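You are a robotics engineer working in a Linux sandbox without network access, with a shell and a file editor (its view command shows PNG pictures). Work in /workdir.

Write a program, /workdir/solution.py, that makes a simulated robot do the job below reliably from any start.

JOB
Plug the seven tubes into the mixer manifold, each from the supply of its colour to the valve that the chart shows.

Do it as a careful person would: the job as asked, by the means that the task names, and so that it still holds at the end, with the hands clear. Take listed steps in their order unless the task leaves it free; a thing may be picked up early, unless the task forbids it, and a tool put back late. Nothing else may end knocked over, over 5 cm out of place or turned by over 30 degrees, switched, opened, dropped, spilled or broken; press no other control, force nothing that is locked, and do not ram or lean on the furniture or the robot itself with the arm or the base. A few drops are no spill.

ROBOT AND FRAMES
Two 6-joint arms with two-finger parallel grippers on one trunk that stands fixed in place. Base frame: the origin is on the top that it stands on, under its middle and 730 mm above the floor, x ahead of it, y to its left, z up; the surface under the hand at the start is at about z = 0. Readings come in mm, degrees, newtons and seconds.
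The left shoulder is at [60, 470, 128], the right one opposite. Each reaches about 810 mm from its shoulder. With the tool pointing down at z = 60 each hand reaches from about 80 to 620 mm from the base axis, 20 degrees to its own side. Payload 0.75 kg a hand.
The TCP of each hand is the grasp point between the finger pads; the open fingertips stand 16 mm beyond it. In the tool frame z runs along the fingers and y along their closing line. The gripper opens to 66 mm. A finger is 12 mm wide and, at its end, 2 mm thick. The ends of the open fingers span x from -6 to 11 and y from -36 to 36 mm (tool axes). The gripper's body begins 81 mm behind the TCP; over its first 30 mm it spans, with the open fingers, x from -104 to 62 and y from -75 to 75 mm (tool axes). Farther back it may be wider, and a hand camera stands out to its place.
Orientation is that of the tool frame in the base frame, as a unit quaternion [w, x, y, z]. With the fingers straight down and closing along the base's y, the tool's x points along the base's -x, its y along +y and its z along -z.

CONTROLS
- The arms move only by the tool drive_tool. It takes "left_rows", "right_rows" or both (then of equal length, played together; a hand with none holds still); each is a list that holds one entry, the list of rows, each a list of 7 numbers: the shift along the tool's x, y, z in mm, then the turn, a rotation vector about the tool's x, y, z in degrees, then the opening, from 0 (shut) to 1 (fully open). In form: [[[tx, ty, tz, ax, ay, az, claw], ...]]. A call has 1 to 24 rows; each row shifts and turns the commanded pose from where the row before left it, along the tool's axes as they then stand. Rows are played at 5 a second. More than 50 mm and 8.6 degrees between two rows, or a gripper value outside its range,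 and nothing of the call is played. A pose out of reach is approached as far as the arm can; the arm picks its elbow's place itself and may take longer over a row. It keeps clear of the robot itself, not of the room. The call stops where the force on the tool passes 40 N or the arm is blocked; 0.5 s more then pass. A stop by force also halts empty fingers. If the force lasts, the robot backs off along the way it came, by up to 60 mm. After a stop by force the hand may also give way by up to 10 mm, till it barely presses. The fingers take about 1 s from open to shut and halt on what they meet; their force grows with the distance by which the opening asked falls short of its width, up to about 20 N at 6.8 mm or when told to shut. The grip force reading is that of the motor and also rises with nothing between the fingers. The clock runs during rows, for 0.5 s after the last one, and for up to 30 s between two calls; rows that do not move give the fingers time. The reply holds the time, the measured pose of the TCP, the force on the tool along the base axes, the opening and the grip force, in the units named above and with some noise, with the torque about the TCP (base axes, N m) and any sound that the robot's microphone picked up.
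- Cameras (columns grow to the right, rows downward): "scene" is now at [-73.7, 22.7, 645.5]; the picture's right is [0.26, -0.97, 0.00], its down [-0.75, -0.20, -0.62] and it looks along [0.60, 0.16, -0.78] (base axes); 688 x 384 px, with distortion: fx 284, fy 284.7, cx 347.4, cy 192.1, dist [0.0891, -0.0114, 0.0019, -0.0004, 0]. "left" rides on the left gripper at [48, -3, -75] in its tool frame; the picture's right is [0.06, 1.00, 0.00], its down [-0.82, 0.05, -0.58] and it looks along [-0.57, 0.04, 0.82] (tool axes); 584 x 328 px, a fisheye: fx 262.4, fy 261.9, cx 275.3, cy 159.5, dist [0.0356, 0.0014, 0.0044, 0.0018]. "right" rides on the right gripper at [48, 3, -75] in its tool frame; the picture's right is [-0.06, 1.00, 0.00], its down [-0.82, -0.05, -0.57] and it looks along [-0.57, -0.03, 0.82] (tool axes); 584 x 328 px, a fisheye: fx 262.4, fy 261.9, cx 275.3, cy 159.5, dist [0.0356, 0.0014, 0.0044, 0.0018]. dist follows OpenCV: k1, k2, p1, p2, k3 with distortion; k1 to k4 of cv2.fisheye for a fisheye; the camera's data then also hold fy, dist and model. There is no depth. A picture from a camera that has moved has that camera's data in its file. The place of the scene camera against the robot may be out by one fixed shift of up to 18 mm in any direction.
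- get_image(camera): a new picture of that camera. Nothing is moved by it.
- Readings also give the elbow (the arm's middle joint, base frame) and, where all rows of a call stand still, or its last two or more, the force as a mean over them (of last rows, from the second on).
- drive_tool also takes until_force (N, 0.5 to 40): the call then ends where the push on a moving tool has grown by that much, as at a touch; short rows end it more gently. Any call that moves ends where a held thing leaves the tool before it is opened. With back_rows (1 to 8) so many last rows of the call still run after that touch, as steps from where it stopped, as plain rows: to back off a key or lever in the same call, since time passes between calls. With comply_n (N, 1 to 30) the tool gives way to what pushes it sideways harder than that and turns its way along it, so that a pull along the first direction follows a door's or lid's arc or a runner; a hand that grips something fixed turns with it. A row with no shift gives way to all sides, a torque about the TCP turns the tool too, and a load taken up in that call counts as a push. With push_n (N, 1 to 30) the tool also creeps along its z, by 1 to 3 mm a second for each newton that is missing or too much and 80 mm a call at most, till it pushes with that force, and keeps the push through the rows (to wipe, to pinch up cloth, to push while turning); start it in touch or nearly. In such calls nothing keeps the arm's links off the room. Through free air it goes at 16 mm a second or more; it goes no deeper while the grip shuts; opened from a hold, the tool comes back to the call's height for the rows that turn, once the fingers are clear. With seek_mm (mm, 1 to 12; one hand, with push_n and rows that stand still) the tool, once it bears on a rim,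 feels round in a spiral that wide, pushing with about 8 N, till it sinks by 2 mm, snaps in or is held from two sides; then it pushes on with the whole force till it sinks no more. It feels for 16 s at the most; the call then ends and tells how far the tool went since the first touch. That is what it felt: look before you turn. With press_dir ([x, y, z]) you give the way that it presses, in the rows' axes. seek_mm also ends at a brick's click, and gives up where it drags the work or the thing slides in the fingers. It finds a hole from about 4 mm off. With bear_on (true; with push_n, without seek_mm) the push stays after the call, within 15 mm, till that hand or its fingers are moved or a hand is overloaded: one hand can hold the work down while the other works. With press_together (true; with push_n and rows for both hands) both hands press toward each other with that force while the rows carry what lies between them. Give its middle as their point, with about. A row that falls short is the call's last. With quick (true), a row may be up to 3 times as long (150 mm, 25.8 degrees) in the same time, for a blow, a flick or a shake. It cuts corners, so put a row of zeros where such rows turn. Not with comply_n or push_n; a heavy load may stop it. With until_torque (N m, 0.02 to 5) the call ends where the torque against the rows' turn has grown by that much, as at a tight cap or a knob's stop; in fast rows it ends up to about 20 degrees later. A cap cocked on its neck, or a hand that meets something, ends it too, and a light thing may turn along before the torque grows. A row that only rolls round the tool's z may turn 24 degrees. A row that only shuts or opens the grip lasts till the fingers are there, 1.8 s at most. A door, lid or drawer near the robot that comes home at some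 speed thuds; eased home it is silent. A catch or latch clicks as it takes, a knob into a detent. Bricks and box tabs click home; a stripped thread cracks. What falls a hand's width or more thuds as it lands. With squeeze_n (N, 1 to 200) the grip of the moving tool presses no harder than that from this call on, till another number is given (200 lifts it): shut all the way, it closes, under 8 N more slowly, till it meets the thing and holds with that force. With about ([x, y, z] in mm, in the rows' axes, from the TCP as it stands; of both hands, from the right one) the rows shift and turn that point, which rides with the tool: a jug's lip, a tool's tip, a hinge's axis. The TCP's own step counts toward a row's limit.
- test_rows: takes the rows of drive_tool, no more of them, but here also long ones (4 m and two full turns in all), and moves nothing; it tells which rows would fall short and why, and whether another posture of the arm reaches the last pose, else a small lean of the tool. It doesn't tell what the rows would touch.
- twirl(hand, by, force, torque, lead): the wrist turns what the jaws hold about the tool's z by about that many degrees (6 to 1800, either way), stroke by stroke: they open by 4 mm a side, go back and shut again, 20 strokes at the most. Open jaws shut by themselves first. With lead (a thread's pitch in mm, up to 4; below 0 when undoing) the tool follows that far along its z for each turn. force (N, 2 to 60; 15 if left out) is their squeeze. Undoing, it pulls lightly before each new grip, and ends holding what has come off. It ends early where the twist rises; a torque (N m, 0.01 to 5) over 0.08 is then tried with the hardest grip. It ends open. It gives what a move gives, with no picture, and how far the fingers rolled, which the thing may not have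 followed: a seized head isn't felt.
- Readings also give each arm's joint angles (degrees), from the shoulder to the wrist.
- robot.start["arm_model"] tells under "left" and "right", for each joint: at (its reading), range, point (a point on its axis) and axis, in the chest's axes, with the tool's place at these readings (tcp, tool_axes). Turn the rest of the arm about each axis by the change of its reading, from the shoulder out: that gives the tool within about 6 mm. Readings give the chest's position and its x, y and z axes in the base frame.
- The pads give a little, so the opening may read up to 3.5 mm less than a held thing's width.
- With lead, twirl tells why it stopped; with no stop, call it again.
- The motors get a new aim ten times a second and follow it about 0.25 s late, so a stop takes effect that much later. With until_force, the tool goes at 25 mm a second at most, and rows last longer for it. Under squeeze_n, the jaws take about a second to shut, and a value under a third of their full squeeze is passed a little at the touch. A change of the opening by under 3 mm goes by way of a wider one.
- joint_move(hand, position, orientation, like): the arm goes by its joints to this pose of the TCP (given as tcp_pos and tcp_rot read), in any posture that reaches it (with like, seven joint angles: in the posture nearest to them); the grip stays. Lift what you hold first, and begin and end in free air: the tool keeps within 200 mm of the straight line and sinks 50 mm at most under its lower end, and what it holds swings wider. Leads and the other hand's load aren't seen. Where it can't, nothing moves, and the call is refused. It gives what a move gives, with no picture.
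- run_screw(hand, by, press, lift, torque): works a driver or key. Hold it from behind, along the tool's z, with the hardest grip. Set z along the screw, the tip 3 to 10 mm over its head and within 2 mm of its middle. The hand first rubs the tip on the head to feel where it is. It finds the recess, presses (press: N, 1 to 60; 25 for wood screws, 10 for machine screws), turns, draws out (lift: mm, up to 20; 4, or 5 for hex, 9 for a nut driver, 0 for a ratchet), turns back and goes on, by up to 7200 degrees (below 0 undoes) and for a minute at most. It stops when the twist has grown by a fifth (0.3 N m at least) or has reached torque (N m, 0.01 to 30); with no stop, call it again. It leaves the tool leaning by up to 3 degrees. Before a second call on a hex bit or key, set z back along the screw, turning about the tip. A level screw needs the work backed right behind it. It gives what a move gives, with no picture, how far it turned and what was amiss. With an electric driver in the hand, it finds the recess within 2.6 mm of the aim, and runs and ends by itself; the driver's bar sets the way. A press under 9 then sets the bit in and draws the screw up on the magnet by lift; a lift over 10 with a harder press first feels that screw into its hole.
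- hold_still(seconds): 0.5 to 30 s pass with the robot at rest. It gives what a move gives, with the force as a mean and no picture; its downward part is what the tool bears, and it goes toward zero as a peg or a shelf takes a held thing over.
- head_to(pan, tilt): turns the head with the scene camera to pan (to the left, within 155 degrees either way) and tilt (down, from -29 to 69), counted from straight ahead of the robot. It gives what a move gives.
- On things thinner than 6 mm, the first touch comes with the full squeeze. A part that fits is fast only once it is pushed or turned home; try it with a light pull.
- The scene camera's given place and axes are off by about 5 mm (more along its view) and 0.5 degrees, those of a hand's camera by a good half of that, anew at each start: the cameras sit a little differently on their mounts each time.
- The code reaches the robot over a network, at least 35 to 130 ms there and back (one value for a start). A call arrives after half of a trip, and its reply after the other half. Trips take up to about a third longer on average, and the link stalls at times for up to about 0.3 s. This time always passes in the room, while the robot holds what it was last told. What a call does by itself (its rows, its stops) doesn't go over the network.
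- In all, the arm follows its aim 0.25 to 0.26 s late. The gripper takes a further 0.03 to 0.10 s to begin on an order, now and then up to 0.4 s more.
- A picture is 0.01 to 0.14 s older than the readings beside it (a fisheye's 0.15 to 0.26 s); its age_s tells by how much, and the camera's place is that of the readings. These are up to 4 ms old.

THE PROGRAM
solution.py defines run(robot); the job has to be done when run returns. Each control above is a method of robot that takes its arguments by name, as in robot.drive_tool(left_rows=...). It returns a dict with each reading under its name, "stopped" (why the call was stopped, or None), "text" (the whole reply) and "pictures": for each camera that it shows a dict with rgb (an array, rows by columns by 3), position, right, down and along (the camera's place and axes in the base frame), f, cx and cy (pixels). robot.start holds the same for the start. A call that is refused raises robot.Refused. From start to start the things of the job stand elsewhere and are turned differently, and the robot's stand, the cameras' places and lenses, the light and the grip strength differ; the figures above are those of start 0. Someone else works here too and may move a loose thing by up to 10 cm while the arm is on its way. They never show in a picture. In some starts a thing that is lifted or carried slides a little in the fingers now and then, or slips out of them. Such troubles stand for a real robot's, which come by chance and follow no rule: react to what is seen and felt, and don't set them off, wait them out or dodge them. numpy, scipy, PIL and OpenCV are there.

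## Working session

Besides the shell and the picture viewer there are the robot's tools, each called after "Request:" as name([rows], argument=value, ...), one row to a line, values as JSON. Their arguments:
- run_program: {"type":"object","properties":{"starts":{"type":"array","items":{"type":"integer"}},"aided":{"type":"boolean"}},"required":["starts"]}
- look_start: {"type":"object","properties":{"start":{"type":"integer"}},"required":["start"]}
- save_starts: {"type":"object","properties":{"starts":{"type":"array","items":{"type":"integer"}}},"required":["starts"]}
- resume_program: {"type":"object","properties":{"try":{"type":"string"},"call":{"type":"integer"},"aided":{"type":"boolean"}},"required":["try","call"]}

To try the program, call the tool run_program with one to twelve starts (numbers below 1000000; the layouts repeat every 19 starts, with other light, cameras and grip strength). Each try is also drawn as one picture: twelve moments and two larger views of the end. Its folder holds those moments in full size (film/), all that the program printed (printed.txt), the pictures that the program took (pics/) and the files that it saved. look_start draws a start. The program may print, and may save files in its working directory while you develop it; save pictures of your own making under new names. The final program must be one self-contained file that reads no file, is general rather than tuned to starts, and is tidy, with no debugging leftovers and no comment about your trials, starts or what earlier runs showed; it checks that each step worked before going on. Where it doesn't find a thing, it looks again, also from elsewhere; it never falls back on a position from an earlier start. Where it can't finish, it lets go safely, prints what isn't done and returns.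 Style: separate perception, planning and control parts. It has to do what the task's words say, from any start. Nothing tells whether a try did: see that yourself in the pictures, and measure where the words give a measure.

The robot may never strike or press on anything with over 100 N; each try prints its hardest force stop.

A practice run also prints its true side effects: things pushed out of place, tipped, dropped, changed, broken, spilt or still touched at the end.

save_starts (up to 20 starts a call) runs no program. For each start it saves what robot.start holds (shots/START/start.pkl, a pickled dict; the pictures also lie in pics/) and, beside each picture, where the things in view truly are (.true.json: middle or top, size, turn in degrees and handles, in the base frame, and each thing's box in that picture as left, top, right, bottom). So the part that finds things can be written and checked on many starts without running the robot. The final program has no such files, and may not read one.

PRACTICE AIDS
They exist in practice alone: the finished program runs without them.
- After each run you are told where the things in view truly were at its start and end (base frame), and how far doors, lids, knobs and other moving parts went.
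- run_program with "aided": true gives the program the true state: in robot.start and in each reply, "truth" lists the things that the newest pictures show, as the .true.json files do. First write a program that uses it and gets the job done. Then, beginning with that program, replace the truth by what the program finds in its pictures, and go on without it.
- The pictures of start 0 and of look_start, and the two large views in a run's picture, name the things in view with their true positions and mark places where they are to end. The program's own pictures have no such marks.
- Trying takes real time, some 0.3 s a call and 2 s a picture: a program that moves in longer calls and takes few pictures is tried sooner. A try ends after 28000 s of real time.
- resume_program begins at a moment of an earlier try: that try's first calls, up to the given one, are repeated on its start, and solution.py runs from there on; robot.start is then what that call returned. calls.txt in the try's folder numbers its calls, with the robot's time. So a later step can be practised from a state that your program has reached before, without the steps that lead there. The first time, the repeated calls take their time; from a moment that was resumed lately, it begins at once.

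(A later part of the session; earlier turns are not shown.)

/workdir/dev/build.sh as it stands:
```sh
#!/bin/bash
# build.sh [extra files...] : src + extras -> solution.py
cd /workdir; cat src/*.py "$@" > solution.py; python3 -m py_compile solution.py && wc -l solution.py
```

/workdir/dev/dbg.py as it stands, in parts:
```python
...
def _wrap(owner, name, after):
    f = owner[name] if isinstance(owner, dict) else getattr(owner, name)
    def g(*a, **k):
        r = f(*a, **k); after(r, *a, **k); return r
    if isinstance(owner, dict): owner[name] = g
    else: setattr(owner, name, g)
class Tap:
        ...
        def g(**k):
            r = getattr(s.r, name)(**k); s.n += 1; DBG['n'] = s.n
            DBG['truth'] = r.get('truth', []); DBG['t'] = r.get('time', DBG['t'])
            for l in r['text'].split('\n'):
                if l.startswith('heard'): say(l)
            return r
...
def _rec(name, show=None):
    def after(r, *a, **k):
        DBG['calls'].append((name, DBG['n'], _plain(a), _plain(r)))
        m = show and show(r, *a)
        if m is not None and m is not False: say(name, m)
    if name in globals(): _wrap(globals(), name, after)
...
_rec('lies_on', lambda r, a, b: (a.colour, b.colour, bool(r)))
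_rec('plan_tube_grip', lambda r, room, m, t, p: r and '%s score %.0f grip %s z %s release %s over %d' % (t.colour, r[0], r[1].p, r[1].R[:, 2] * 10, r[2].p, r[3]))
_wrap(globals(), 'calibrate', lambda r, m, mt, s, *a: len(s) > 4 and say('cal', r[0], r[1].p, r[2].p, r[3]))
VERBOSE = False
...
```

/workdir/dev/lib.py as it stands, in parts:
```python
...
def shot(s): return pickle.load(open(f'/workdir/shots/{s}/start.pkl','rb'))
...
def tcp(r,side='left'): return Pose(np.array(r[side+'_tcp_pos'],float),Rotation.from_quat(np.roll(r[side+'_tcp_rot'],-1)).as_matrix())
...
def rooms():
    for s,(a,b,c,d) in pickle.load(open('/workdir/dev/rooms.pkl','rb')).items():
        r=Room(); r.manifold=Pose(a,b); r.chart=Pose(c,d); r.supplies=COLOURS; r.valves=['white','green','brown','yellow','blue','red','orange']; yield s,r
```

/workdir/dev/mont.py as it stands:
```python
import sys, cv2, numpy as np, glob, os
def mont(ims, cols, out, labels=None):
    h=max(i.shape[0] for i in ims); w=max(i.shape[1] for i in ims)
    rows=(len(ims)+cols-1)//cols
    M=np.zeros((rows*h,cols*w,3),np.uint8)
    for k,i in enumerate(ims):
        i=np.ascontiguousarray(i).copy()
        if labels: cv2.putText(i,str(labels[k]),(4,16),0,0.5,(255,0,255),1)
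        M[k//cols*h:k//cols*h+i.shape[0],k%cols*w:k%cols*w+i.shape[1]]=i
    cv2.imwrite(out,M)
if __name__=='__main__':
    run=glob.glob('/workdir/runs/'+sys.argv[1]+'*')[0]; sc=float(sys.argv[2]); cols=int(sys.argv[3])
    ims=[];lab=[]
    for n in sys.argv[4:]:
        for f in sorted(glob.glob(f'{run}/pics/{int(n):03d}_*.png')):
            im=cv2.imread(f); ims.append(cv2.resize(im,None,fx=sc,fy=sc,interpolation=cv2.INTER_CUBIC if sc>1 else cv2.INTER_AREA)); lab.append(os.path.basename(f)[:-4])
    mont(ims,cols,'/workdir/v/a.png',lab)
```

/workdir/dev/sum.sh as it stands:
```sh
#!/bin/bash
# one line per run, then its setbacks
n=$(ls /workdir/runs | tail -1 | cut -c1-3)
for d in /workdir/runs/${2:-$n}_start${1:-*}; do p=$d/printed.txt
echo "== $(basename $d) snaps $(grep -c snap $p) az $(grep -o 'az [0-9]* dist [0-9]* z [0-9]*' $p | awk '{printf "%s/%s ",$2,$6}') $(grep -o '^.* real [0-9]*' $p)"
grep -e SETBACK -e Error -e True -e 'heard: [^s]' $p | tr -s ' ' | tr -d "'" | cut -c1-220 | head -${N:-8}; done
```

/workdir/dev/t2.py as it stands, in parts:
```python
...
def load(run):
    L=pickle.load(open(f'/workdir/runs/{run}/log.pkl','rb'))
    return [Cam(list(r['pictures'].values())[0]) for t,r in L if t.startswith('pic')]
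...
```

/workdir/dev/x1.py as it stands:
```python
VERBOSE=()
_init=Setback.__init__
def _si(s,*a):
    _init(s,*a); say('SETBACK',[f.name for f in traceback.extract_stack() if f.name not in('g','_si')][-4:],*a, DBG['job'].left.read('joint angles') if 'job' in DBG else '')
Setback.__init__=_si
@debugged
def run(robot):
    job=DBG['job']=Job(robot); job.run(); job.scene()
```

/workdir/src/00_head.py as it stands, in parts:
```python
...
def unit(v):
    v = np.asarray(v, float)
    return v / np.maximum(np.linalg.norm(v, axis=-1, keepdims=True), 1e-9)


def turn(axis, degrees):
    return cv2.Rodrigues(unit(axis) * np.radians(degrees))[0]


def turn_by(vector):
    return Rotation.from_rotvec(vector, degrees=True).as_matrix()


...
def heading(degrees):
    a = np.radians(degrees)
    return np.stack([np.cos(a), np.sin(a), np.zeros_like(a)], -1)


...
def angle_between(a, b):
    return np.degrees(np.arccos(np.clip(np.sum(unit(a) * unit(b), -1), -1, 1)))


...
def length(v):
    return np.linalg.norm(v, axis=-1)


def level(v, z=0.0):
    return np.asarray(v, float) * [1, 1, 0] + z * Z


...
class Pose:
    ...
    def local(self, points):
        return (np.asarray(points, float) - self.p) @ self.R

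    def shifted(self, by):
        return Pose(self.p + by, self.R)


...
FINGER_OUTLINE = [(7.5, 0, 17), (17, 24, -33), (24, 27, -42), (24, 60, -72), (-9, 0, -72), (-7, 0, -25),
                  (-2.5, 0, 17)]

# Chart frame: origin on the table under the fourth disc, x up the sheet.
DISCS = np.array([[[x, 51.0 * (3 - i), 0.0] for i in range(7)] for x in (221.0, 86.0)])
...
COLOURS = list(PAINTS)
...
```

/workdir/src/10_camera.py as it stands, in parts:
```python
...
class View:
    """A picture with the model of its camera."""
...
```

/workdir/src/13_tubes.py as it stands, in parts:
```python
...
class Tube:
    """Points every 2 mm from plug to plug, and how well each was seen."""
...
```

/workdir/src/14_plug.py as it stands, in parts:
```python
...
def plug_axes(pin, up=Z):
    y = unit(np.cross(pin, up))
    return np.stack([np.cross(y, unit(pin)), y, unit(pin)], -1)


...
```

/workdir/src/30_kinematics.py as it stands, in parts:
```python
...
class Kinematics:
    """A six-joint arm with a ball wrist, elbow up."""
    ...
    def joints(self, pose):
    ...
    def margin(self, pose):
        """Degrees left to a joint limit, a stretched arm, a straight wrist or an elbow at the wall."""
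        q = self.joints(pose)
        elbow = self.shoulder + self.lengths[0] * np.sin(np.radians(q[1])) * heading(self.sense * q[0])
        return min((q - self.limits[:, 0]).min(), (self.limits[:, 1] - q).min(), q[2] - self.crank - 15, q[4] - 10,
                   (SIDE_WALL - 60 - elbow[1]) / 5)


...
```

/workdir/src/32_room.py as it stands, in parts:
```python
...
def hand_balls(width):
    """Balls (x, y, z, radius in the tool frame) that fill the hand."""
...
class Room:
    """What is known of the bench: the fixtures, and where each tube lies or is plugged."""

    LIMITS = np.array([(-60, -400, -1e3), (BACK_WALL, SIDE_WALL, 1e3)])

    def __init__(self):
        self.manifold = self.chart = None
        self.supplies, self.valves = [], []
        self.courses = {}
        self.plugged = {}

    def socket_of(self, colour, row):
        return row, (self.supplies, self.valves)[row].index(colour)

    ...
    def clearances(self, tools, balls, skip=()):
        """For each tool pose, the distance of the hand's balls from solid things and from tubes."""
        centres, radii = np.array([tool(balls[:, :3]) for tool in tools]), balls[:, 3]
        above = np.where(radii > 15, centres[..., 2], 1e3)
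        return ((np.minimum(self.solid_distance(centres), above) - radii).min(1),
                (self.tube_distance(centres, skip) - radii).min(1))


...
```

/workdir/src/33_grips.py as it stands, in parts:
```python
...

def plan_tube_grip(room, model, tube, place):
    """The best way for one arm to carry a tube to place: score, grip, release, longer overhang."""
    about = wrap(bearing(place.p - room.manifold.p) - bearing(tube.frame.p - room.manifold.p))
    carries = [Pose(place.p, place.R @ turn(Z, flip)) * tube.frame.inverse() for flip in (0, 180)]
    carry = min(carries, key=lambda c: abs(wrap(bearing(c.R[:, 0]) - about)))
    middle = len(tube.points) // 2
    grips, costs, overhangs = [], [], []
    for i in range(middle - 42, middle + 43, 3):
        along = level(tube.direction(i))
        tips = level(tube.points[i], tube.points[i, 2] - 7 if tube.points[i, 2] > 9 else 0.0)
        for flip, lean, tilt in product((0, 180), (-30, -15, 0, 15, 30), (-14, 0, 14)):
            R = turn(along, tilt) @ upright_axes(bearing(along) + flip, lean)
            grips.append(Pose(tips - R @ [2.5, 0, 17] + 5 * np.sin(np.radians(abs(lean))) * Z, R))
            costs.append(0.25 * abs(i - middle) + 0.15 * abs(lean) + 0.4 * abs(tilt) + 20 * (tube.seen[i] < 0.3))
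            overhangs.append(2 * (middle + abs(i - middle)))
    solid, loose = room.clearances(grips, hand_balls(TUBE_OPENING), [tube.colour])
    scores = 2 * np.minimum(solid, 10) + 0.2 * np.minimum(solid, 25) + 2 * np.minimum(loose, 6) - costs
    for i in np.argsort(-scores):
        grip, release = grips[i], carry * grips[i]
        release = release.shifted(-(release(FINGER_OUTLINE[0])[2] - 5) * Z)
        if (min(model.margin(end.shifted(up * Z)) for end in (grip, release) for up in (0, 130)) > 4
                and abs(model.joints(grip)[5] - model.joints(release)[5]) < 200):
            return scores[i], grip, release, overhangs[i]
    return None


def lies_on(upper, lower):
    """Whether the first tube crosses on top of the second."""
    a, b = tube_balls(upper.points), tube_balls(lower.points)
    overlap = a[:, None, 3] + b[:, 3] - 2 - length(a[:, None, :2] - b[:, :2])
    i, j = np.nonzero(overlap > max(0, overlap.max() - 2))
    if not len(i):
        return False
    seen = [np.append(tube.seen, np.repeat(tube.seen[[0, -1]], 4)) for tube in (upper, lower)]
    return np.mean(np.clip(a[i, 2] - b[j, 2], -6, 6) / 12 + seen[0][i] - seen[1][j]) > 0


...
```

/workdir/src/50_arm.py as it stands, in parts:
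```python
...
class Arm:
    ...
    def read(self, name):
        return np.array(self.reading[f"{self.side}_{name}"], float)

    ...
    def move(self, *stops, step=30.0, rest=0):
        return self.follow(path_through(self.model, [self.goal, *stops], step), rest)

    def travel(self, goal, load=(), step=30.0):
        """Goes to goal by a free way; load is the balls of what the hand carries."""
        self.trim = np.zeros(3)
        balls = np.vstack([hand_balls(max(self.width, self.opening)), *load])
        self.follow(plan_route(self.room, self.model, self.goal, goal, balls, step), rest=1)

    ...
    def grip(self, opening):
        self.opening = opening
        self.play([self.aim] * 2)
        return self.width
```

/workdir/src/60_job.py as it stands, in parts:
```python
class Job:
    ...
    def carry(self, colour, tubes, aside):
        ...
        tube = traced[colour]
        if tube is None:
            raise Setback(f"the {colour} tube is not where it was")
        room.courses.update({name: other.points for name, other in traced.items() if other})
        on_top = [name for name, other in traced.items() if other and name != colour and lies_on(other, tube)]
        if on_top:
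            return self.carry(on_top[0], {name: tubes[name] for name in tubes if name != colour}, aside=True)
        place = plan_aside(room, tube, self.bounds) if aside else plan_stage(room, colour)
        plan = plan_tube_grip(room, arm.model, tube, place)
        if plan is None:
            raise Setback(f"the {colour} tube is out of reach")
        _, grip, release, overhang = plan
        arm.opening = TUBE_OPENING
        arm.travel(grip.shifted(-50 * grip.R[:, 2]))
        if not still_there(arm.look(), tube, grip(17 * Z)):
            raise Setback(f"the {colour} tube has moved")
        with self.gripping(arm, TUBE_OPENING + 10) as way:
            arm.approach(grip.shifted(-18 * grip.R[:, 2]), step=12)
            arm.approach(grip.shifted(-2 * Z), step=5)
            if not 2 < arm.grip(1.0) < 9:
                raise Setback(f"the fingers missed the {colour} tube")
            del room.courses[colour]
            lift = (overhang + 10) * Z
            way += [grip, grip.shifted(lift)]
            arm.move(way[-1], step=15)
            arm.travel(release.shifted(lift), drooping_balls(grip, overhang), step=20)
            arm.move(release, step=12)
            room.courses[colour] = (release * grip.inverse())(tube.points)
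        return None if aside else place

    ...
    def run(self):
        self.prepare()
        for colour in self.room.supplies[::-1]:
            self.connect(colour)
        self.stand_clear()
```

```bash
cd /workdir && cat > dev/mock.py <<'E'
exec(open('/workdir/dev/lib.py').read())
import traceback,time
real=dict(find_tube=find_tube); R=dict(rooms())
class Refused(Exception): pass
class Robot:
    Refused=Refused
    def __init__(s,n):
        s.start=shot(n); s.r=dict(s.start); s.t=0; s.K={k:Kinematics(s.start,k) for k in('left','right')}; s.p={k:tcp(s.start,k) for k in s.K}; s.held=None; s.worst={}
    def get_image(s,camera): return s.start
    def head_to(s,**k): pass
    def hold_still(s,seconds): s.t+=seconds; return s.r
    def note(s,k,v):
        if v<s.worst.get(k,(1e9,))[0]: s.worst[k]=(round(float(v)),[f.name for f in traceback.extract_stack() if hasattr(Job,f.name)][-1],s.colour[:3])
    def drive_tool(s,**k):
        side='left' if 'left_rows' in k else 'right'; rows=k[side+'_rows'][0]; P=[]
        for r in rows:
            assert length(r[:3])<=50 and length(r[3:6])<=8.6
            s.p[side]=s.p[side]*Pose(np.array(r[:3]),turn_by(r[3:6])); P.append(s.p[side]); s.note('m',s.K[side].margin(s.p[side]))
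        b=hand_balls(rows[-1][6]*66); s.note('c',W.clearances(P,b[b[:,3]>10])[0].min())
        s.t+=.2*len(rows)+.6; p=s.p[side]; w=rows[-1][6]*66
        if w<2 and not s.held:
            c=min(T,key=lambda c:length(T[c]-p.p).min()); s.held=(c,side,p.local(T[c]))
        if w>2 and s.held and s.held[1]==side: T[s.held[0]]=level(p(s.held[2]),4) if s.r[side+'_width']<9 else T[s.held[0]]+1e4; s.held=None
        s.r=dict(s.r); s.r.update({side+'_tcp_pos':p.p,side+'_tcp_rot':np.roll(Rotation.from_matrix(p.R).as_quat(),1),side+'_width':w if w>2 else 5 if w>.5 else 13.7,'stopped':None,'text':'heard: snap'})
        return s.r
def tb(c): return Tube(c,T[c].copy(),np.ones(len(T[c])))
find_manifold=lambda *a: W.manifold; track_manifold=lambda *a: W.manifold; read_chart=lambda v:(W.chart,W.valves); name_colours=lambda s:COLOURS
find_tube=lambda v,c,*a: tb(c); trace_tube=lambda v,c,*a: tb(c); still_there=lambda *a:True
fit_plug=lambda v,c,g,*a:(g[0],1); plug_scores=lambda *a,**k:[1]; lies_on=lambda a,b:False
def hang(sup): return Pose(level(sup,47)+161*heading(AZ),plug_axes(heading(AZ)-Z))
spot_hanging_plug=lambda v,c,sup,*a: hang(sup).p; find_hanging_plug=lambda v,c,sup,*a:(hang(sup),1)
if os.path.exists('/workdir/dev/mock2.py'): exec(open('/workdir/dev/mock2.py').read())
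_c=Job.connect
def conn(s,c):
    global AZ; AZ=rng.uniform(170,235); rb.colour=c
    try: _c(s,c)
    except Setback as e: _p('  FAIL',c,round(AZ),e); s.room.plugged[s.room.socket_of(c,0)]=c; T[c]+=1e4; s.room.courses.pop(c,None)
Job.connect=conn
_p=print; seen=set()
def print(*a):
    if a not in seen: _p('  ',rb.colour,*a)
    seen.add(a)
for n in map(int,sys.argv[1:]):
    if n not in R: continue
    rng=np.random.default_rng(n+int(os.environ.get('SEED',0))); W=R[n]; v=View(shot(n)['pictures']['scene']); T={}; seen.clear()
    tr=json.load(open(f'/workdir/shots/{n}/pics/000_scene.true.json')); tr=tr if isinstance(tr,list) else tr['things']
    for c in COLOURS:
        P=[np.array(t['centre']) for t in tr if t['name']==c+' plug']
        if len(P)==2: m=(P[0]+P[1])/2; u=unit(P[1]-P[0]); T[c]=np.linspace(m-119*u,m+119*u,120)-3*Z
        else:
            t=real['find_tube'](v,c,W.manifold,W.chart); T[c]=t.points if t else np.linspace([250,450,4],[488,450,4],120)
    rb=Robot(n); rb.colour=''; t0=time.time(); job=Job(rb)
    try: job.run()
    except Setback as e: _p('  FAIL',e,[f.name for f in traceback.extract_tb(e.__traceback__)])
    _p(n,'t',round(rb.t),'cpu',round(time.time()-t0),rb.worst)
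E
(python3 dev/mock.py 0 1 2 4 5 6 7 8 > /tmp/m1 2>&1 & python3 dev/mock.py 9 10 11 13 14 15 17 18 > /tmp/m2 2>&1; wait; cat /tmp/m1 /tmp/m2)
```

```text
Traceback (most recent call last):
  File "/workdir/dev/mock.py", line 51, in <module>
    t=real['find_tube'](v,c,W.manifold,W.chart); T[c]=t.points if t else np.linspace([250,450,4],[488,450,4],120)
  File "/workdir/src/13_tubes.py", line 100, in find_tube
    return trace_tube([view], colour, straightest_run(grid[marked], tint[marked]), manifold, chart)
  File "/workdir/dev/mock.py", line 28, in <lambda>
    find_tube=lambda v,c,*a: tb(c); trace_tube=lambda v,c,*a: tb(c); still_there=lambda *a:True
                                                              ~~^^^
  File "/workdir/dev/mock.py", line 26, in tb
    def tb(c): return Tube(c,T[c].copy(),np.ones(len(T[c])))
                             ~^^^
KeyError: 'blue'
Traceback (most recent call last):
  File "/workdir/dev/mock.py", line 51, in <module>
    t=real['find_tube'](v,c,W.manifold,W.chart); T[c]=t.points if t else np.linspace([250,450,4],[488,450,4],120)
  File "/workdir/src/13_tubes.py", line 100, in find_tube
    return trace_tube([view], colour, straightest_run(grid[marked], tint[marked]), manifold, chart)
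  File "/workdir/dev/mock.py", line 28, in <lambda>
    find_tube=lambda v,c,*a: tb(c); trace_tube=lambda v,c,*a: tb(c); still_there=lambda *a:True
                                                              ~~^^^
  File "/workdir/dev/mock.py", line 26, in tb
    def tb(c): return Tube(c,T[c].copy(),np.ones(len(T[c])))
                             ~^^^
KeyError: 'blue'
```

```bash
cd /workdir && sed -i "s/^real=dict(find_tube=find_tube);/real={}; exec(open('\/workdir\/dev\/lib.py').read(),real);/" dev/mock.py && cat > dev/mock.sh <<'E'
cd /workdir; export OMP_NUM_THREADS=1 OPENBLAS_NUM_THREADS=1
python3 dev/mock.py 0 1 2 4 5 6 7 8 > /tmp/m1 2>&1 & python3 dev/mock.py 9 10 11 13 14 15 17 18 > /tmp/m2 2>&1; wait; cat /tmp/m1 /tmp/m2 | tr -d "'"
E
bash dev/mock.sh
```

```text
   blue Trying again, as the arm has no free way.
  FAIL blue 188 the blue tube could not be connected
  FAIL green 171 the green tube could not be connected
  FAIL white 229 the white tube could not be connected
0 t 473 cpu 45 {m: (0, look_at, red), c: (-121, park, )}
   green Trying again, as the arm has no free way.
  FAIL green 232 the green tube could not be connected
  FAIL yellow 190 the yellow tube could not be connected
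  FAIL white 198 the white tube could not be connected
1 t 502 cpu 46 {m: (-14, carry, blu), c: (-122, park, )}
   green Trying again, as the arm has no free way.
  FAIL green 176 the green tube could not be connected
  FAIL yellow 209 the yellow tube could not be connected
  FAIL white 217 the white tube could not be connected
2 t 500 cpu 50 {m: (2, look_at, red), c: (-122, park, )}
   blue Trying again, as the arm has no free way.
  FAIL blue 203 the blue tube could not be connected
  FAIL green 175 the green tube could not be connected
  FAIL white 194 the white tube could not be connected
4 t 475 cpu 46 {m: (2, look_at, bro), c: (-122, park, )}
   blue Trying again, as the arm has no free way.
  FAIL blue 223 the blue tube could not be connected
  FAIL green 189 the green tube could not be connected
  FAIL brown 197 the brown tube could not be connected
5 t 497 cpu 48 {m: (0, calibrate, ), c: (-122, park, )}
   blue Trying again, as the blue tube is out of reach.
  FAIL blue 192 the blue tube could not be connected
   green Trying again, as the arm has no free way.
  FAIL green 194 the green tube could not be connected
  FAIL white 211 the white tube could not be connected
  FAIL brown 214 the brown tube could not be connected
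6 t 472 cpu 51 {m: (3, look_at, ora), c: (-122, park, )}
   blue Trying again, as the blue tube is out of reach.
  FAIL blue 228 the blue tube could not be connected
   green Trying again, as the arm has no free way.
  FAIL green 185 the green tube could not be connected
  FAIL white 227 the white tube could not be connected
  FAIL brown 170 the brown tube could not be connected
7 t 480 cpu 47 {m: (2, calibrate, ), c: (-122, park, )}
   green Trying again, as the arm has no free way.
  FAIL green 221 the green tube could not be connected
  FAIL white 195 the white tube could not be connected
  FAIL brown 198 the brown tube could not be connected
8 t 551 cpu 55 {m: (0, park, ), c: (-122, park, )}
   blue Trying again, as the arm has no free way.
  FAIL blue 189 the blue tube could not be connected
  FAIL green 221 the green tube could not be connected
   white Trying again, as the white tube is out of reach.
  FAIL white 229 the white tube could not be connected
  FAIL brown 226 the brown tube could not be connected
9 t 485 cpu 48 {m: (1, park, ), c: (-122, park, )}
   blue Trying again, as the arm has no free way.
  FAIL blue 183 the blue tube could not be connected
  FAIL green 180 the green tube could not be connected
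  FAIL white 179 the white tube could not be connected
10 t 521 cpu 46 {m: (3, carry, red), c: (-123, park, )}
   green Trying again, as the arm has no free way.
  FAIL green 172 the green tube could not be connected
  FAIL white 230 the white tube could not be connected
  FAIL brown 175 the brown tube could not be connected
11 t 490 cpu 47 {m: (1, look_at, yel), c: (-122, park, )}
   green Trying again, as the arm has no free way.
  FAIL green 187 the green tube could not be connected
  FAIL white 232 the white tube could not be connected
  FAIL brown 210 the brown tube could not be connected
13 t 500 cpu 60 {m: (3, park, ), c: (-122, park, )}
   red Trying again, as the arm has no free way.
  FAIL red 224 the red tube could not be connected
  FAIL blue 193 the blue tube could not be connected
  FAIL green 226 the green tube could not be connected
  FAIL brown 220 the brown tube could not be connected
14 t 924 cpu 44 {m: (-14, carry, ora), c: (-122, park, )}
   blue Trying again, as the arm has no free way.
  FAIL blue 223 the blue tube could not be connected
  FAIL green 173 the green tube could not be connected
  FAIL white 180 the white tube could not be connected
15 t 465 cpu 45 {m: (1, look_at, ora), c: (-121, park, )}
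   blue Trying again, as the blue tube is out of reach.
  FAIL blue 180 the blue tube could not be connected
   green Trying again, as the arm has no free way.
  FAIL green 194 the green tube could not be connected
  FAIL white 195 the white tube could not be connected
  FAIL brown 198 the brown tube could not be connected
17 t 505 cpu 50 {m: (4, look_at, ora), c: (-122, park, )}
   green Trying again, as the arm has no free way.
  FAIL green 175 the green tube could not be connected
  FAIL white 207 the white tube could not be connected
  FAIL brown 212 the brown tube could not be connected
18 t 468 cpu 56 {m: (1, look_at, ora), c: (-122, park, )}
```

```bash
cd /workdir && cat > dev/mock2.py <<'E'
_pr=plan_route; _n=[0]
def plan_route(room,model,start,goal,balls,step):
    try: return _pr(room,model,start,goal,balls,step)
    except Setback:
        print(str([f.name for f in traceback.extract_stack()][-4:-2]),str(start.p.round()),str(model.joints(start).round()),round(model.margin(start)),'->',str(goal.p.round()),str(model.joints(goal).round()),round(model.margin(goal))); raise
E
sed -i "s/s.note('c',W.clearances(P,b\[b\[:,3\]>10\])\[0\].min())/s.t>8 and s.note('c',W.clearances(P,b[b[:,3]>10])[0].min())/" dev/mock.py; (python3 dev/mock.py 0 | head -12 & python3 dev/mock.py 14 | head -14; wait) | tr -s ' '
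```

```text
 red ['lay_out', 'carry'] [426. 1. 214.] [ 50. 40. 33. 6. 86. -152.] 7 -> [409. -38. 209.] [ 59. 53. 12. -12. 99. -102.] -14
 red Trying again, as the arm has no free way.
 red ['lay_out', 'carry'] [424. 1. 207.] [ 50. 39. 38. 6. 84. -152.] 12 -> [409. -38. 209.] [ 59. 53. 12. -12. 99. -102.] -14
 red ['lay_out', 'carry'] [421. 2. 207.] [ 51. 38. 40. 5. 83. -152.] 14 -> [409. -38. 209.] [ 59. 53. 12. -12. 99. -102.] -14
 red ['lay_out', 'carry'] [418. 3. 207.] [ 51. 37. 41. 5. 82. -151.] 15 -> [409. -38. 209.] [ 59. 53. 12. -12. 99. -102.] -14
 red ['lay_out', 'carry'] [415. 3. 207.] [ 51. 36. 43. 5. 81. -151.] 17 -> [409. -38. 209.] [ 59. 53. 12. -12. 99. -102.] -14
 red ['lay_out', 'carry'] [412. 4. 207.] [ 51. 35. 44. 5. 81. -151.] 18 -> [409. -38. 209.] [ 59. 53. 12. -12. 99. -102.] -14
 red ['lay_out', 'carry'] [409. 5. 207.] [ 51. 34. 46. 5. 80. -151.] 19 -> [409. -38. 209.] [ 59. 53. 12. -12. 99. -102.] -14
 red ['lay_out', 'carry'] [407. 6. 207.] [ 51. 34. 47. 5. 80. -151.] 21 -> [409. -38. 209.] [ 59. 53. 12. -12. 99. -102.] -14
 FAIL red 224 the red tube could not be connected
 blue ['lay_out', 'carry'] [404. 7. 207.] [ 52. 33. 48. 5. 79. -151.] 22 -> [409. -38. 209.] [ 59. 53. 12. -12. 99. -102.] -14
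 blue ['lay_out', 'carry'] [401. 7. 207.] [ 52. 32. 50. 5. 79. -151.] 23 -> [409. -38. 209.] [ 59. 53. 12. -12. 99. -102.] -14
 blue ['lay_out', 'carry'] [398. 8. 207.] [ 52. 31. 51. 5. 78. -150.] 25 -> [409. -38. 209.] [ 59. 53. 12. -12. 99. -102.] -14
 blue ['lay_out', 'carry'] [395. 9. 207.] [ 52. 31. 52. 5. 78. -150.] 25 -> [409. -38. 209.] [ 59. 53. 12. -12. 99. -102.] -14
 blue ['look_along', 'look_at'] [280. 480. 330.] [ -3. -23. 93. 0. 110. -3.] 16 -> [10266. 9924. 139.] [-43. 78. 12. -5. 79. -52.] -24
 blue Trying again, as the arm has no free way.
 FAIL blue 188 the blue tube could not be connected
 green ['look_along', 'look_at'] [280. 480. 330.] [ -3. -23. 93. 0. 110. -3.] 16 -> [10237. 9975. 140.] [-43. 78. 12. -4. 79. -48.] -24
 FAIL green 171 the green tube could not be connected
 white ['look_along', 'look_at'] [280. 480. 330.] [ -3. -23. 93. 0. 110. -3.] 16 -> [10143. 9857. 142.] [-43. 78. 12. -0. 80. -39.] -24
 FAIL white 229 the white tube could not be connected
0 t 473 cpu 44 {'m': (0, 'look_at', 'red'), 'c': (-9, 'park', '')}
```

```bash
cd /workdir && python3 - <<'E'
s=open('dev/mock.py').read()
s=s.replace("c=min(T,key=lambda c:length(T[c]-p.p).min());","c=s.colour if w<.5 else min(T,key=lambda c:length(T[c]-p(17*Z)).min());")
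open('dev/mock.py','w').write(s)
s=open('src/33_grips.py').read()
a=s.index("    for i in np.argsort(-scores):\n        grip, release"); b=s.index("def lies_on")
s=s[:a]+'''    for i in np.argsort(-scores)[:150]:
        lift = (overhangs[i] + 10) * Z
        down = carry * grips[i]
        down = down.shifted((6 - down(FINGERTIP)[2]) * Z)
        stops = [grips[i]] + [leant_into_reach(model, pose) for pose in (grips[i].shifted(lift), down.shifted(lift), down)]
        if (all(stops) and min(model.margin(grips[i].shifted(-back * grips[i].R[:, 2])) for back in (0, 50)) > 4
                and np.abs(np.diff([model.joints(stop) for stop in stops], axis=0)).max() < 200):
            return stops, overhangs[i]
    return None


'''+s[b:]
s=s.replace('''def plan_tube_grip(room, model, tube, place):
    """The best way for one arm to carry a tube to place: score, grip, release, longer overhang."""''','''def leant_into_reach(model, tool):
    """The tool, leant about its fingertips toward the shoulder if it is too far off; else None."""
    tips = tool(FINGERTIP)
    for lean in (0, 10, 20, 30):
        R = turn(np.cross(tips - model.shoulder, Z), lean) @ tool.R
        leant = Pose(tips - R @ FINGERTIP, R)
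        if model.margin(leant) > 8 and angle_between(R[:, 2], -Z) < 50:
            return leant
    return None


def plan_carry(room, model, tube, place):
    """Tool poses that take a tube, lift it, bring it over place and set it down, and its overhang."""''')
s=s.replace("R @ [2.5, 0, 17]","R @ FINGERTIP")
open('src/33_grips.py','w').write(s)
s=open('src/00_head.py').read()
s=s.replace("# Chart frame","FINGERTIP = np.array([2.5, 0.0, 17.0])\n\n# Chart frame").replace("(-2.5, 0, 17)]\n\nFINGERTIP","(-2.5, 0, 17)]\nFINGERTIP"); open('src/00_head.py','w').write(s)
s=open('src/60_job.py').read()
s=s.replace("plan_tube_grip(","plan_carry(").replace("_, grip, release, overhang = plan","(grip, up, over, release), overhang = plan").replace("grip(17 * Z)","grip(FINGERTIP)")
s=s.replace("            lift = (overhang + 10) * Z\n","").replace("way += [grip, grip.shifted(lift)]","way += [grip, up]").replace("arm.move(way[-1], step=15)","arm.move(up, step=15)").replace("arm.travel(release.shifted(lift),","arm.travel(over,")
open('src/60_job.py','w').write(s)
s=open('dev/dbg.py').read()
a=s.index("_rec('plan_tube_grip'"); b=s.index("_wrap(globals(), 'calibrate'")
s=s[:a]+"_rec('plan_carry', lambda r, room, m, t, p: r and '%s grip %s z %s release %s over %d' % (t.colour, r[0][0].p, r[0][0].R[:, 2] * 10, r[0][3].p, r[1]))\n"+s[b:]
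open('dev/dbg.py','w').write(s)
E
bash dev/mock.sh | tr -s ' ' | awk '!s[$1 $2 $3]++ || /cpu/'
```

```text
0 t 836 cpu 12 {m: (0, park, bro), c: (-9, park, )}
1 t 834 cpu 10 {m: (0, park, bro), c: (-9, park, )}
2 t 909 cpu 14 {m: (0, carry, yel), c: (-10, park, )}
4 t 799 cpu 11 {m: (0, park, bro), c: (-10, park, )}
 blue [lay_out, carry] [295. -46. 147.] [ 61. 26. 68. -0. 85. -115.] 41 -> [140. 131. 153.] [82. 40. 46. -0. 74. -8.] 20
 blue Trying again, as the arm has no free way.
 orange Trying again, as the orange tube is out of reach.
 FAIL orange 203 the orange tube could not be connected
 brown Trying again, as the brown tube is out of reach.
 FAIL brown 197 the brown tube could not be connected
5 t 854 cpu 19 {m: (-1, park, yel), c: (-19, look_at, yel)}
6 t 793 cpu 11 {m: (3, look_at, ora), c: (-11, park, )}
7 t 805 cpu 10 {m: (0, park, yel), c: (-10, park, )}
8 t 857 cpu 12 {m: (0, park, ), c: (-10, look_at, yel)}
 white Trying again, as the free white plug is out of reach.
 FAIL white 229 the white tube could not be connected
 FAIL brown 226 the brown tube could not be connected
9 t 899 cpu 13 {m: (1, park, ), c: (-9, park, )}
10 t 848 cpu 11 {m: (1, look_at, blu), c: (-17, carry, yel)}
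11 t 824 cpu 10 {m: (-1, park, bro), c: (-10, park, )}
13 t 820 cpu 11 {m: (-1, park, yel), c: (-10, park, )}
14 t 884 cpu 11 {m: (-1, park, yel), c: (-9, park, )}
15 t 807 cpu 12 {m: (0, park, yel), c: (-10, park, )}
 red Trying again, as the arm cannot bring the plug to its socket.
 red [look_along, look_at] [280. 480. 330.] [ -3. -23. 93. -0. 110. -3.] 16 -> [10368. 10432. 141.] [-44. 78. 12. -1. 80. -41.] -25
 FAIL red 225 the red tube could not be connected
17 t 758 cpu 23 {m: (1, look_at, gre), c: (-10, park, )}
18 t 784 cpu 11 {m: (1, park, bro), c: (-9, park, )}
```

```bash
cd /workdir && sed -i 's/(-60, -400, -1e3)/(-60, -470, -1e3)/' src/32_room.py && dev/build.sh dev/dbg.py dev/x1.py
```

```text
1612 solution.py
```

Request:
run_program(starts=[0,1,3,9], aided=true)

```text
start 0: the program ran to its end; ended at 1062 s after 691 calls; force stops 0; side effects: none; picture: runs/017_start0/film.png
truly, at the start (base frame, mm): brown tube middle [448.0, 405.0, 5.0]; brown plug middle [327.0, 399.0, 7.0], turned 94.0 degrees; brown plug middle [570.0, 409.0, 7.0], turned 91.0 degrees; white tube middle [261.0, -110.0, 5.0]; white plug middle [140.0, -128.0, 7.0], turned 98.0 degrees; white plug middle [382.0, -93.0, 7.0], turned 98.0 degrees; yellow tube middle [481.0, 481.0, 5.0]; yellow plug middle [359.0, 475.0, 7.0], turned 93.0 degrees; yellow plug middle [603.0, 487.0, 7.0], turned 93.0 degrees; green tube middle [349.0, -2.0, 5.0]; green plug middle [227.0, 1.0, 7.0], turned 89.0 degrees; green plug middle [471.0, -5.0, 7.0], turned 89.0 degrees; orange tube middle [366.0, 370.0, 5.0]; orange plug middle [244.0, 368.0, 7.0], turned 91.0 degrees; orange plug middle [488.0, 373.0, 7.0], turned 91.0 degrees; blue tube middle [369.0,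 -52.0, 5.0]
truly, at the end (base frame, mm): brown tube middle [402.0, 251.0, 104.0]; brown plug middle [366.0, 211.0, 40.0], turned -178.0 degrees; brown plug middle [436.0, 289.0, 40.0], turned -43.0 degrees; white tube middle [397.0, 269.0, 105.0]; white plug middle [437.0, 252.0, 40.0], turned -176.0 degrees; white plug middle [363.0, 287.0, 40.0], turned 1.0 degrees; yellow tube middle [404.0, 195.0, 106.0]; yellow plug middle [367.0, 174.0, 40.0], turned -161.0 degrees; yellow plug middle [438.0, 213.0, 41.0], turned -42.0 degrees; green tube middle [405.0, 212.0, 103.0]; green plug middle [439.0, 175.0, 40.0], turned -177.0 degrees; green plug middle [365.0, 249.0, 40.0], turned -90.0 degrees; orange tube middle [406.0, 101.0, 105.0]; orange plug middle [371.0, 60.0, 40.0], turned -133.0 degrees; orange plug middle [440.0, 137.0, 40.0], turned -38.0 degrees; blue tube middle [401.0, 118.0, 105.0]

start 1: the program ran to its end; ended at 1054 s after 637 calls; force stops 2, the hardest at 49 N; side effects: none; picture: runs/017_start1/film.png
truly, at the start (base frame, mm): brown tube middle [455.0, 437.0, 5.0]; brown plug middle [335.0, 417.0, 7.0], turned 98.0 degrees; brown plug middle [575.0, 462.0, 7.0], turned 102.0 degrees; white tube middle [505.0, -88.0, 5.0]; white plug middle [386.0, -116.0, 7.0], turned 101.0 degrees; white plug middle [621.0, -52.0, 7.0], turned 109.0 degrees; yellow tube middle [294.0, 508.0, 6.0]; yellow plug middle [214.0, 416.0, 7.0], turned 140.0 degrees; yellow plug middle [381.0, 593.0, 7.0], turned 133.0 degrees; green tube middle [324.0, -5.0, 5.0]; green plug middle [209.0, -44.0, 7.0], turned 111.0 degrees; green plug middle [442.0, 27.0, 7.0], turned 103.0 degrees; orange tube middle [304.0, 340.0, 5.0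]; orange plug middle [189.0, 302.0, 7.0], turned 108.0 degrees; orange plug middle [420.0, 379.0, 7.0], turned 108.0 degrees; blue tube middle [409.0, -25.0, 5.0]
truly, at the end (base frame, mm): brown tube middle [340.0, 259.0, 105.0]; brown plug middle [305.0, 219.0, 41.0], turned -160.0 degrees; brown plug middle [372.0, 299.0, 40.0], turned -43.0 degrees; white tube middle [334.0, 276.0, 105.0]; white plug middle [374.0, 261.0, 40.0], turned -179.0 degrees; white plug middle [299.0, 295.0, 41.0], turned 13.0 degrees; yellow tube middle [343.0, 203.0, 106.0]; yellow plug middle [306.0, 181.0, 40.0], turned 135.0 degrees; yellow plug middle [377.0, 223.0, 40.0], turned 3.0 degrees; green tube middle [344.0, 222.0, 103.0]; green plug middle [379.0, 185.0, 40.0], turned -180.0 degrees; green plug middle [302.0, 257.0, 41.0], turned 1.0 degrees; orange tube middle [347.0, 110.0, 105.0]; orange plug middle [313.0, 68.0, 40.0], turned -175.0 degrees; orange plug middle [381.0, 147.0, 40.0], turned 4.0 degrees; blue tube middle [342.0, 125.0, 105.0]

start 3: the program ran to its end; ended at 993 s after 620 calls; force stops 0; side effects: none; picture: runs/017_start3/film.png
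truly, at the start (base frame, mm): brown tube middle [302.0, 408.0, 5.0]; brown plug middle [181.0, 394.0, 7.0], turned 97.0 degrees; brown plug middle [424.0, 422.0, 7.0], turned 97.0 degrees; white tube middle [412.0, -128.0, 5.0]; white plug middle [297.0, -168.0, 7.0], turned 109.0 degrees; white plug middle [527.0, -87.0, 7.0], turned 109.0 degrees; yellow tube middle [307.0, 505.0, 5.0]; yellow plug middle [186.0, 494.0, 7.0], turned 95.0 degrees; yellow plug middle [428.0, 519.0, 7.0], turned 97.0 degrees; green tube middle [279.0, 23.0, 5.0]; green plug middle [160.0, 47.0, 7.0], turned 78.0 degrees; green plug middle [399.0, -2.0, 7.0], turned 78.0 degrees; orange tube middle [366.0, 357.0, 5.0]; orange plug middle [246.0, 335.0, 7.0], turned 100.0 degrees; orange plug middle [486.0, 379.0, 7.0], turned 100.0 degrees; blue tube middle [351.0, -54.0, 5.0]
truly, at the end (base frame, mm): brown tube middle [425.0, 270.0, 105.0]; brown plug middle [384.0, 235.0, 41.0], turned -156.0 degrees; brown plug middle [464.0, 301.0, 41.0], turned -28.0 degrees; white tube middle [423.0, 287.0, 105.0]; white plug middle [460.0, 264.0, 40.0], turned -166.0 degrees; white plug middle [392.0, 310.0, 40.0], turned -19.0 degrees; yellow tube middle [418.0, 213.0, 106.0]; yellow plug middle [378.0, 197.0, 40.0], turned -138.0 degrees; yellow plug middle [455.0, 226.0, 40.0], turned -35.0 degrees; green tube middle [422.0, 231.0, 103.0]; green plug middle [450.0, 188.0, 40.0], turned 145.0 degrees; green plug middle [388.0, 272.0, 40.0], turned 44.0 degrees; orange tube middle [406.0, 119.0, 105.0]; orange plug middle [365.0, 84.0, 40.0], turned -149.0 degrees; orange plug middle [445.0, 150.0, 41.0], turned -36.0 degrees; blue tube middle [402.0, 136.0, 105.0]

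start 9: the program ran to its end; ended at 729 s after 450 calls; force stops 0; side effects: none; picture: runs/017_start9/film.png
truly, at the start (base frame, mm): brown tube middle [268.0, 371.0, 5.0]; brown plug middle [147.0, 356.0, 7.0], turned 97.0 degrees; brown plug middle [389.0, 387.0, 7.0], turned 97.0 degrees; white tube middle [457.0, -84.0, 5.0]; white plug middle [335.0, -87.0, 7.0], turned 91.0 degrees; white plug middle [579.0, -81.0, 7.0], turned 91.0 degrees; yellow tube middle [333.0, 509.0, 5.0]; yellow plug middle [211.0, 511.0, 7.0], turned 89.0 degrees; yellow plug middle [455.0, 506.0, 7.0], turned 89.0 degrees; green tube middle [372.0, 9.0, 5.0]; green plug middle [250.0, 3.0, 7.0], turned 93.0 degrees; green plug middle [493.0, 15.0, 7.0], turned 93.0 degrees; orange tube middle [352.0, 402.0, 5.0]; orange plug middle [232.0, 421.0, 7.0], turned 81.0 degrees; orange plug middle [473.0, 384.0, 7.0], turned 81.0 degrees; blue tube middle [266.0, -49.0, 5.0]
truly, at the end (base frame, mm): brown tube middle [268.0, 371.0, 5.0]; brown plug middle [147.0, 356.0, 7.0], turned 97.0 degrees; brown plug middle [390.0, 387.0, 7.0], turned 97.0 degrees; white tube middle [457.0, -84.0, 5.0]; white plug middle [335.0, -87.0, 7.0], turned 91.0 degrees; white plug middle [579.0, -81.0, 7.0], turned 91.0 degrees; yellow tube middle [325.0, 233.0, 119.0]; yellow plug middle [221.0, 259.0, 109.0], turned -137.0 degrees; yellow plug middle [379.0, 216.0, 40.0], turned -46.0 degrees; green tube middle [344.0, 225.0, 103.0]; green plug middle [369.0, 180.0, 40.0], turned 90.0 degrees; green plug middle [319.0, 272.0, 40.0], turned 59.0 degrees; orange tube middle [315.0, 117.0, 105.0]; orange plug middle [269.0, 89.0, 40.0], turned -148.0 degrees;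 orange plug middle [358.0, 142.0, 40.0], turned -46.0 degrees; blue tube middle [315.0, 134.0, 105.0]
```

```bash
cd /workdir; dev/sum.sh
```

```text
== 017_start0 snaps 14 az 171/45 174/28 179/50 179/43 133/42 156/53 176/40 165/47  [691 1062] real 1121
[328 476] SETBACK [run, connect, plug_valve, insert] the orange plug did not find its socket [ 69.7 27.3 0. 93.2 -57.5 59.1 -76.1]
== 017_start1 snaps 14 az 191/46 180/40 182/49 176/35 172/106 154/50 189/49 182/53  [637 1053] real 1004
[201 343] SETBACK [lay_out, carry, grip, play] the left arm fell short: stopped in row 1 (left hand): the force on the tool passed its limit at 45 N (the readings are from after the stop); the commanded pose is now the m
[216 368] SETBACK [lay_out, carry, grip, play] the left arm fell short: stopped in row 1 (left hand): the force on the tool passed its limit at 49 N (the readings are from after the stop); the commanded pose is now the m
[442 732] SETBACK [run, connect, plug_valve, hover] the yellow plug has moved [ 49.3 -6.3 0. 112.8 6.4 83.5 -144.7]
== 017_start3 snaps 14 az 192/48 170/41 170/49 187/50 178/117 175/37 172/58  [620 992] real 984
[550 875] SETBACK [connect, plug_supply, insert, sight_manifold] the manifold is not where it was [ 4.3 23.2 0. 91.4 40.5 79.7 48.7]
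== 017_start9 snaps 9 az 197/53 164/44 164/48 166/54 179/96 169/82  [448 729] real 695
[413 651] SETBACK [run, connect, plug_valve, hover] the yellow plug has moved [ 43.3 2.1 0. 107.8 20.1 88.6 -142.9]
[424 672] SETBACK [run, connect, plug_valve, hover] the yellow plug has moved [ 64.4 -5.6 0. 117.3 -5.9 81.5 -121.3]
[429 684] SETBACK [look_at, travel, follow, play] the left arm fell short: out of reach [-40.3 -67.7 0. 160.7 58. 93.9 39.4]
[432 692] SETBACK [look_at, travel, follow, play] the left arm fell short: out of reach [-40.9 -67.3 0. 160.6 57.4 94.4 39.1]
[436 701] SETBACK [look_at, travel, follow, play] the left arm fell short: out of reach [-40.5 -68.2 0. 160.8 58. 94. 39.8]
[440 709] SETBACK [look_at, travel, follow, play] the left arm fell short: out of reach [-39.6 -67.1 0. 160.6 57. 93.5 39.5]
[443 717] SETBACK [look_at, travel, follow, play] the left arm fell short: out of reach [-41.4 -67.1 0. 160.6 57.3 94.9 38.6]
[447 725] SETBACK [look_at, travel, follow, play] the left arm fell short: out of reach [-38.1 -68.2 0. 160.9 57.9 92.3 41. ]
```

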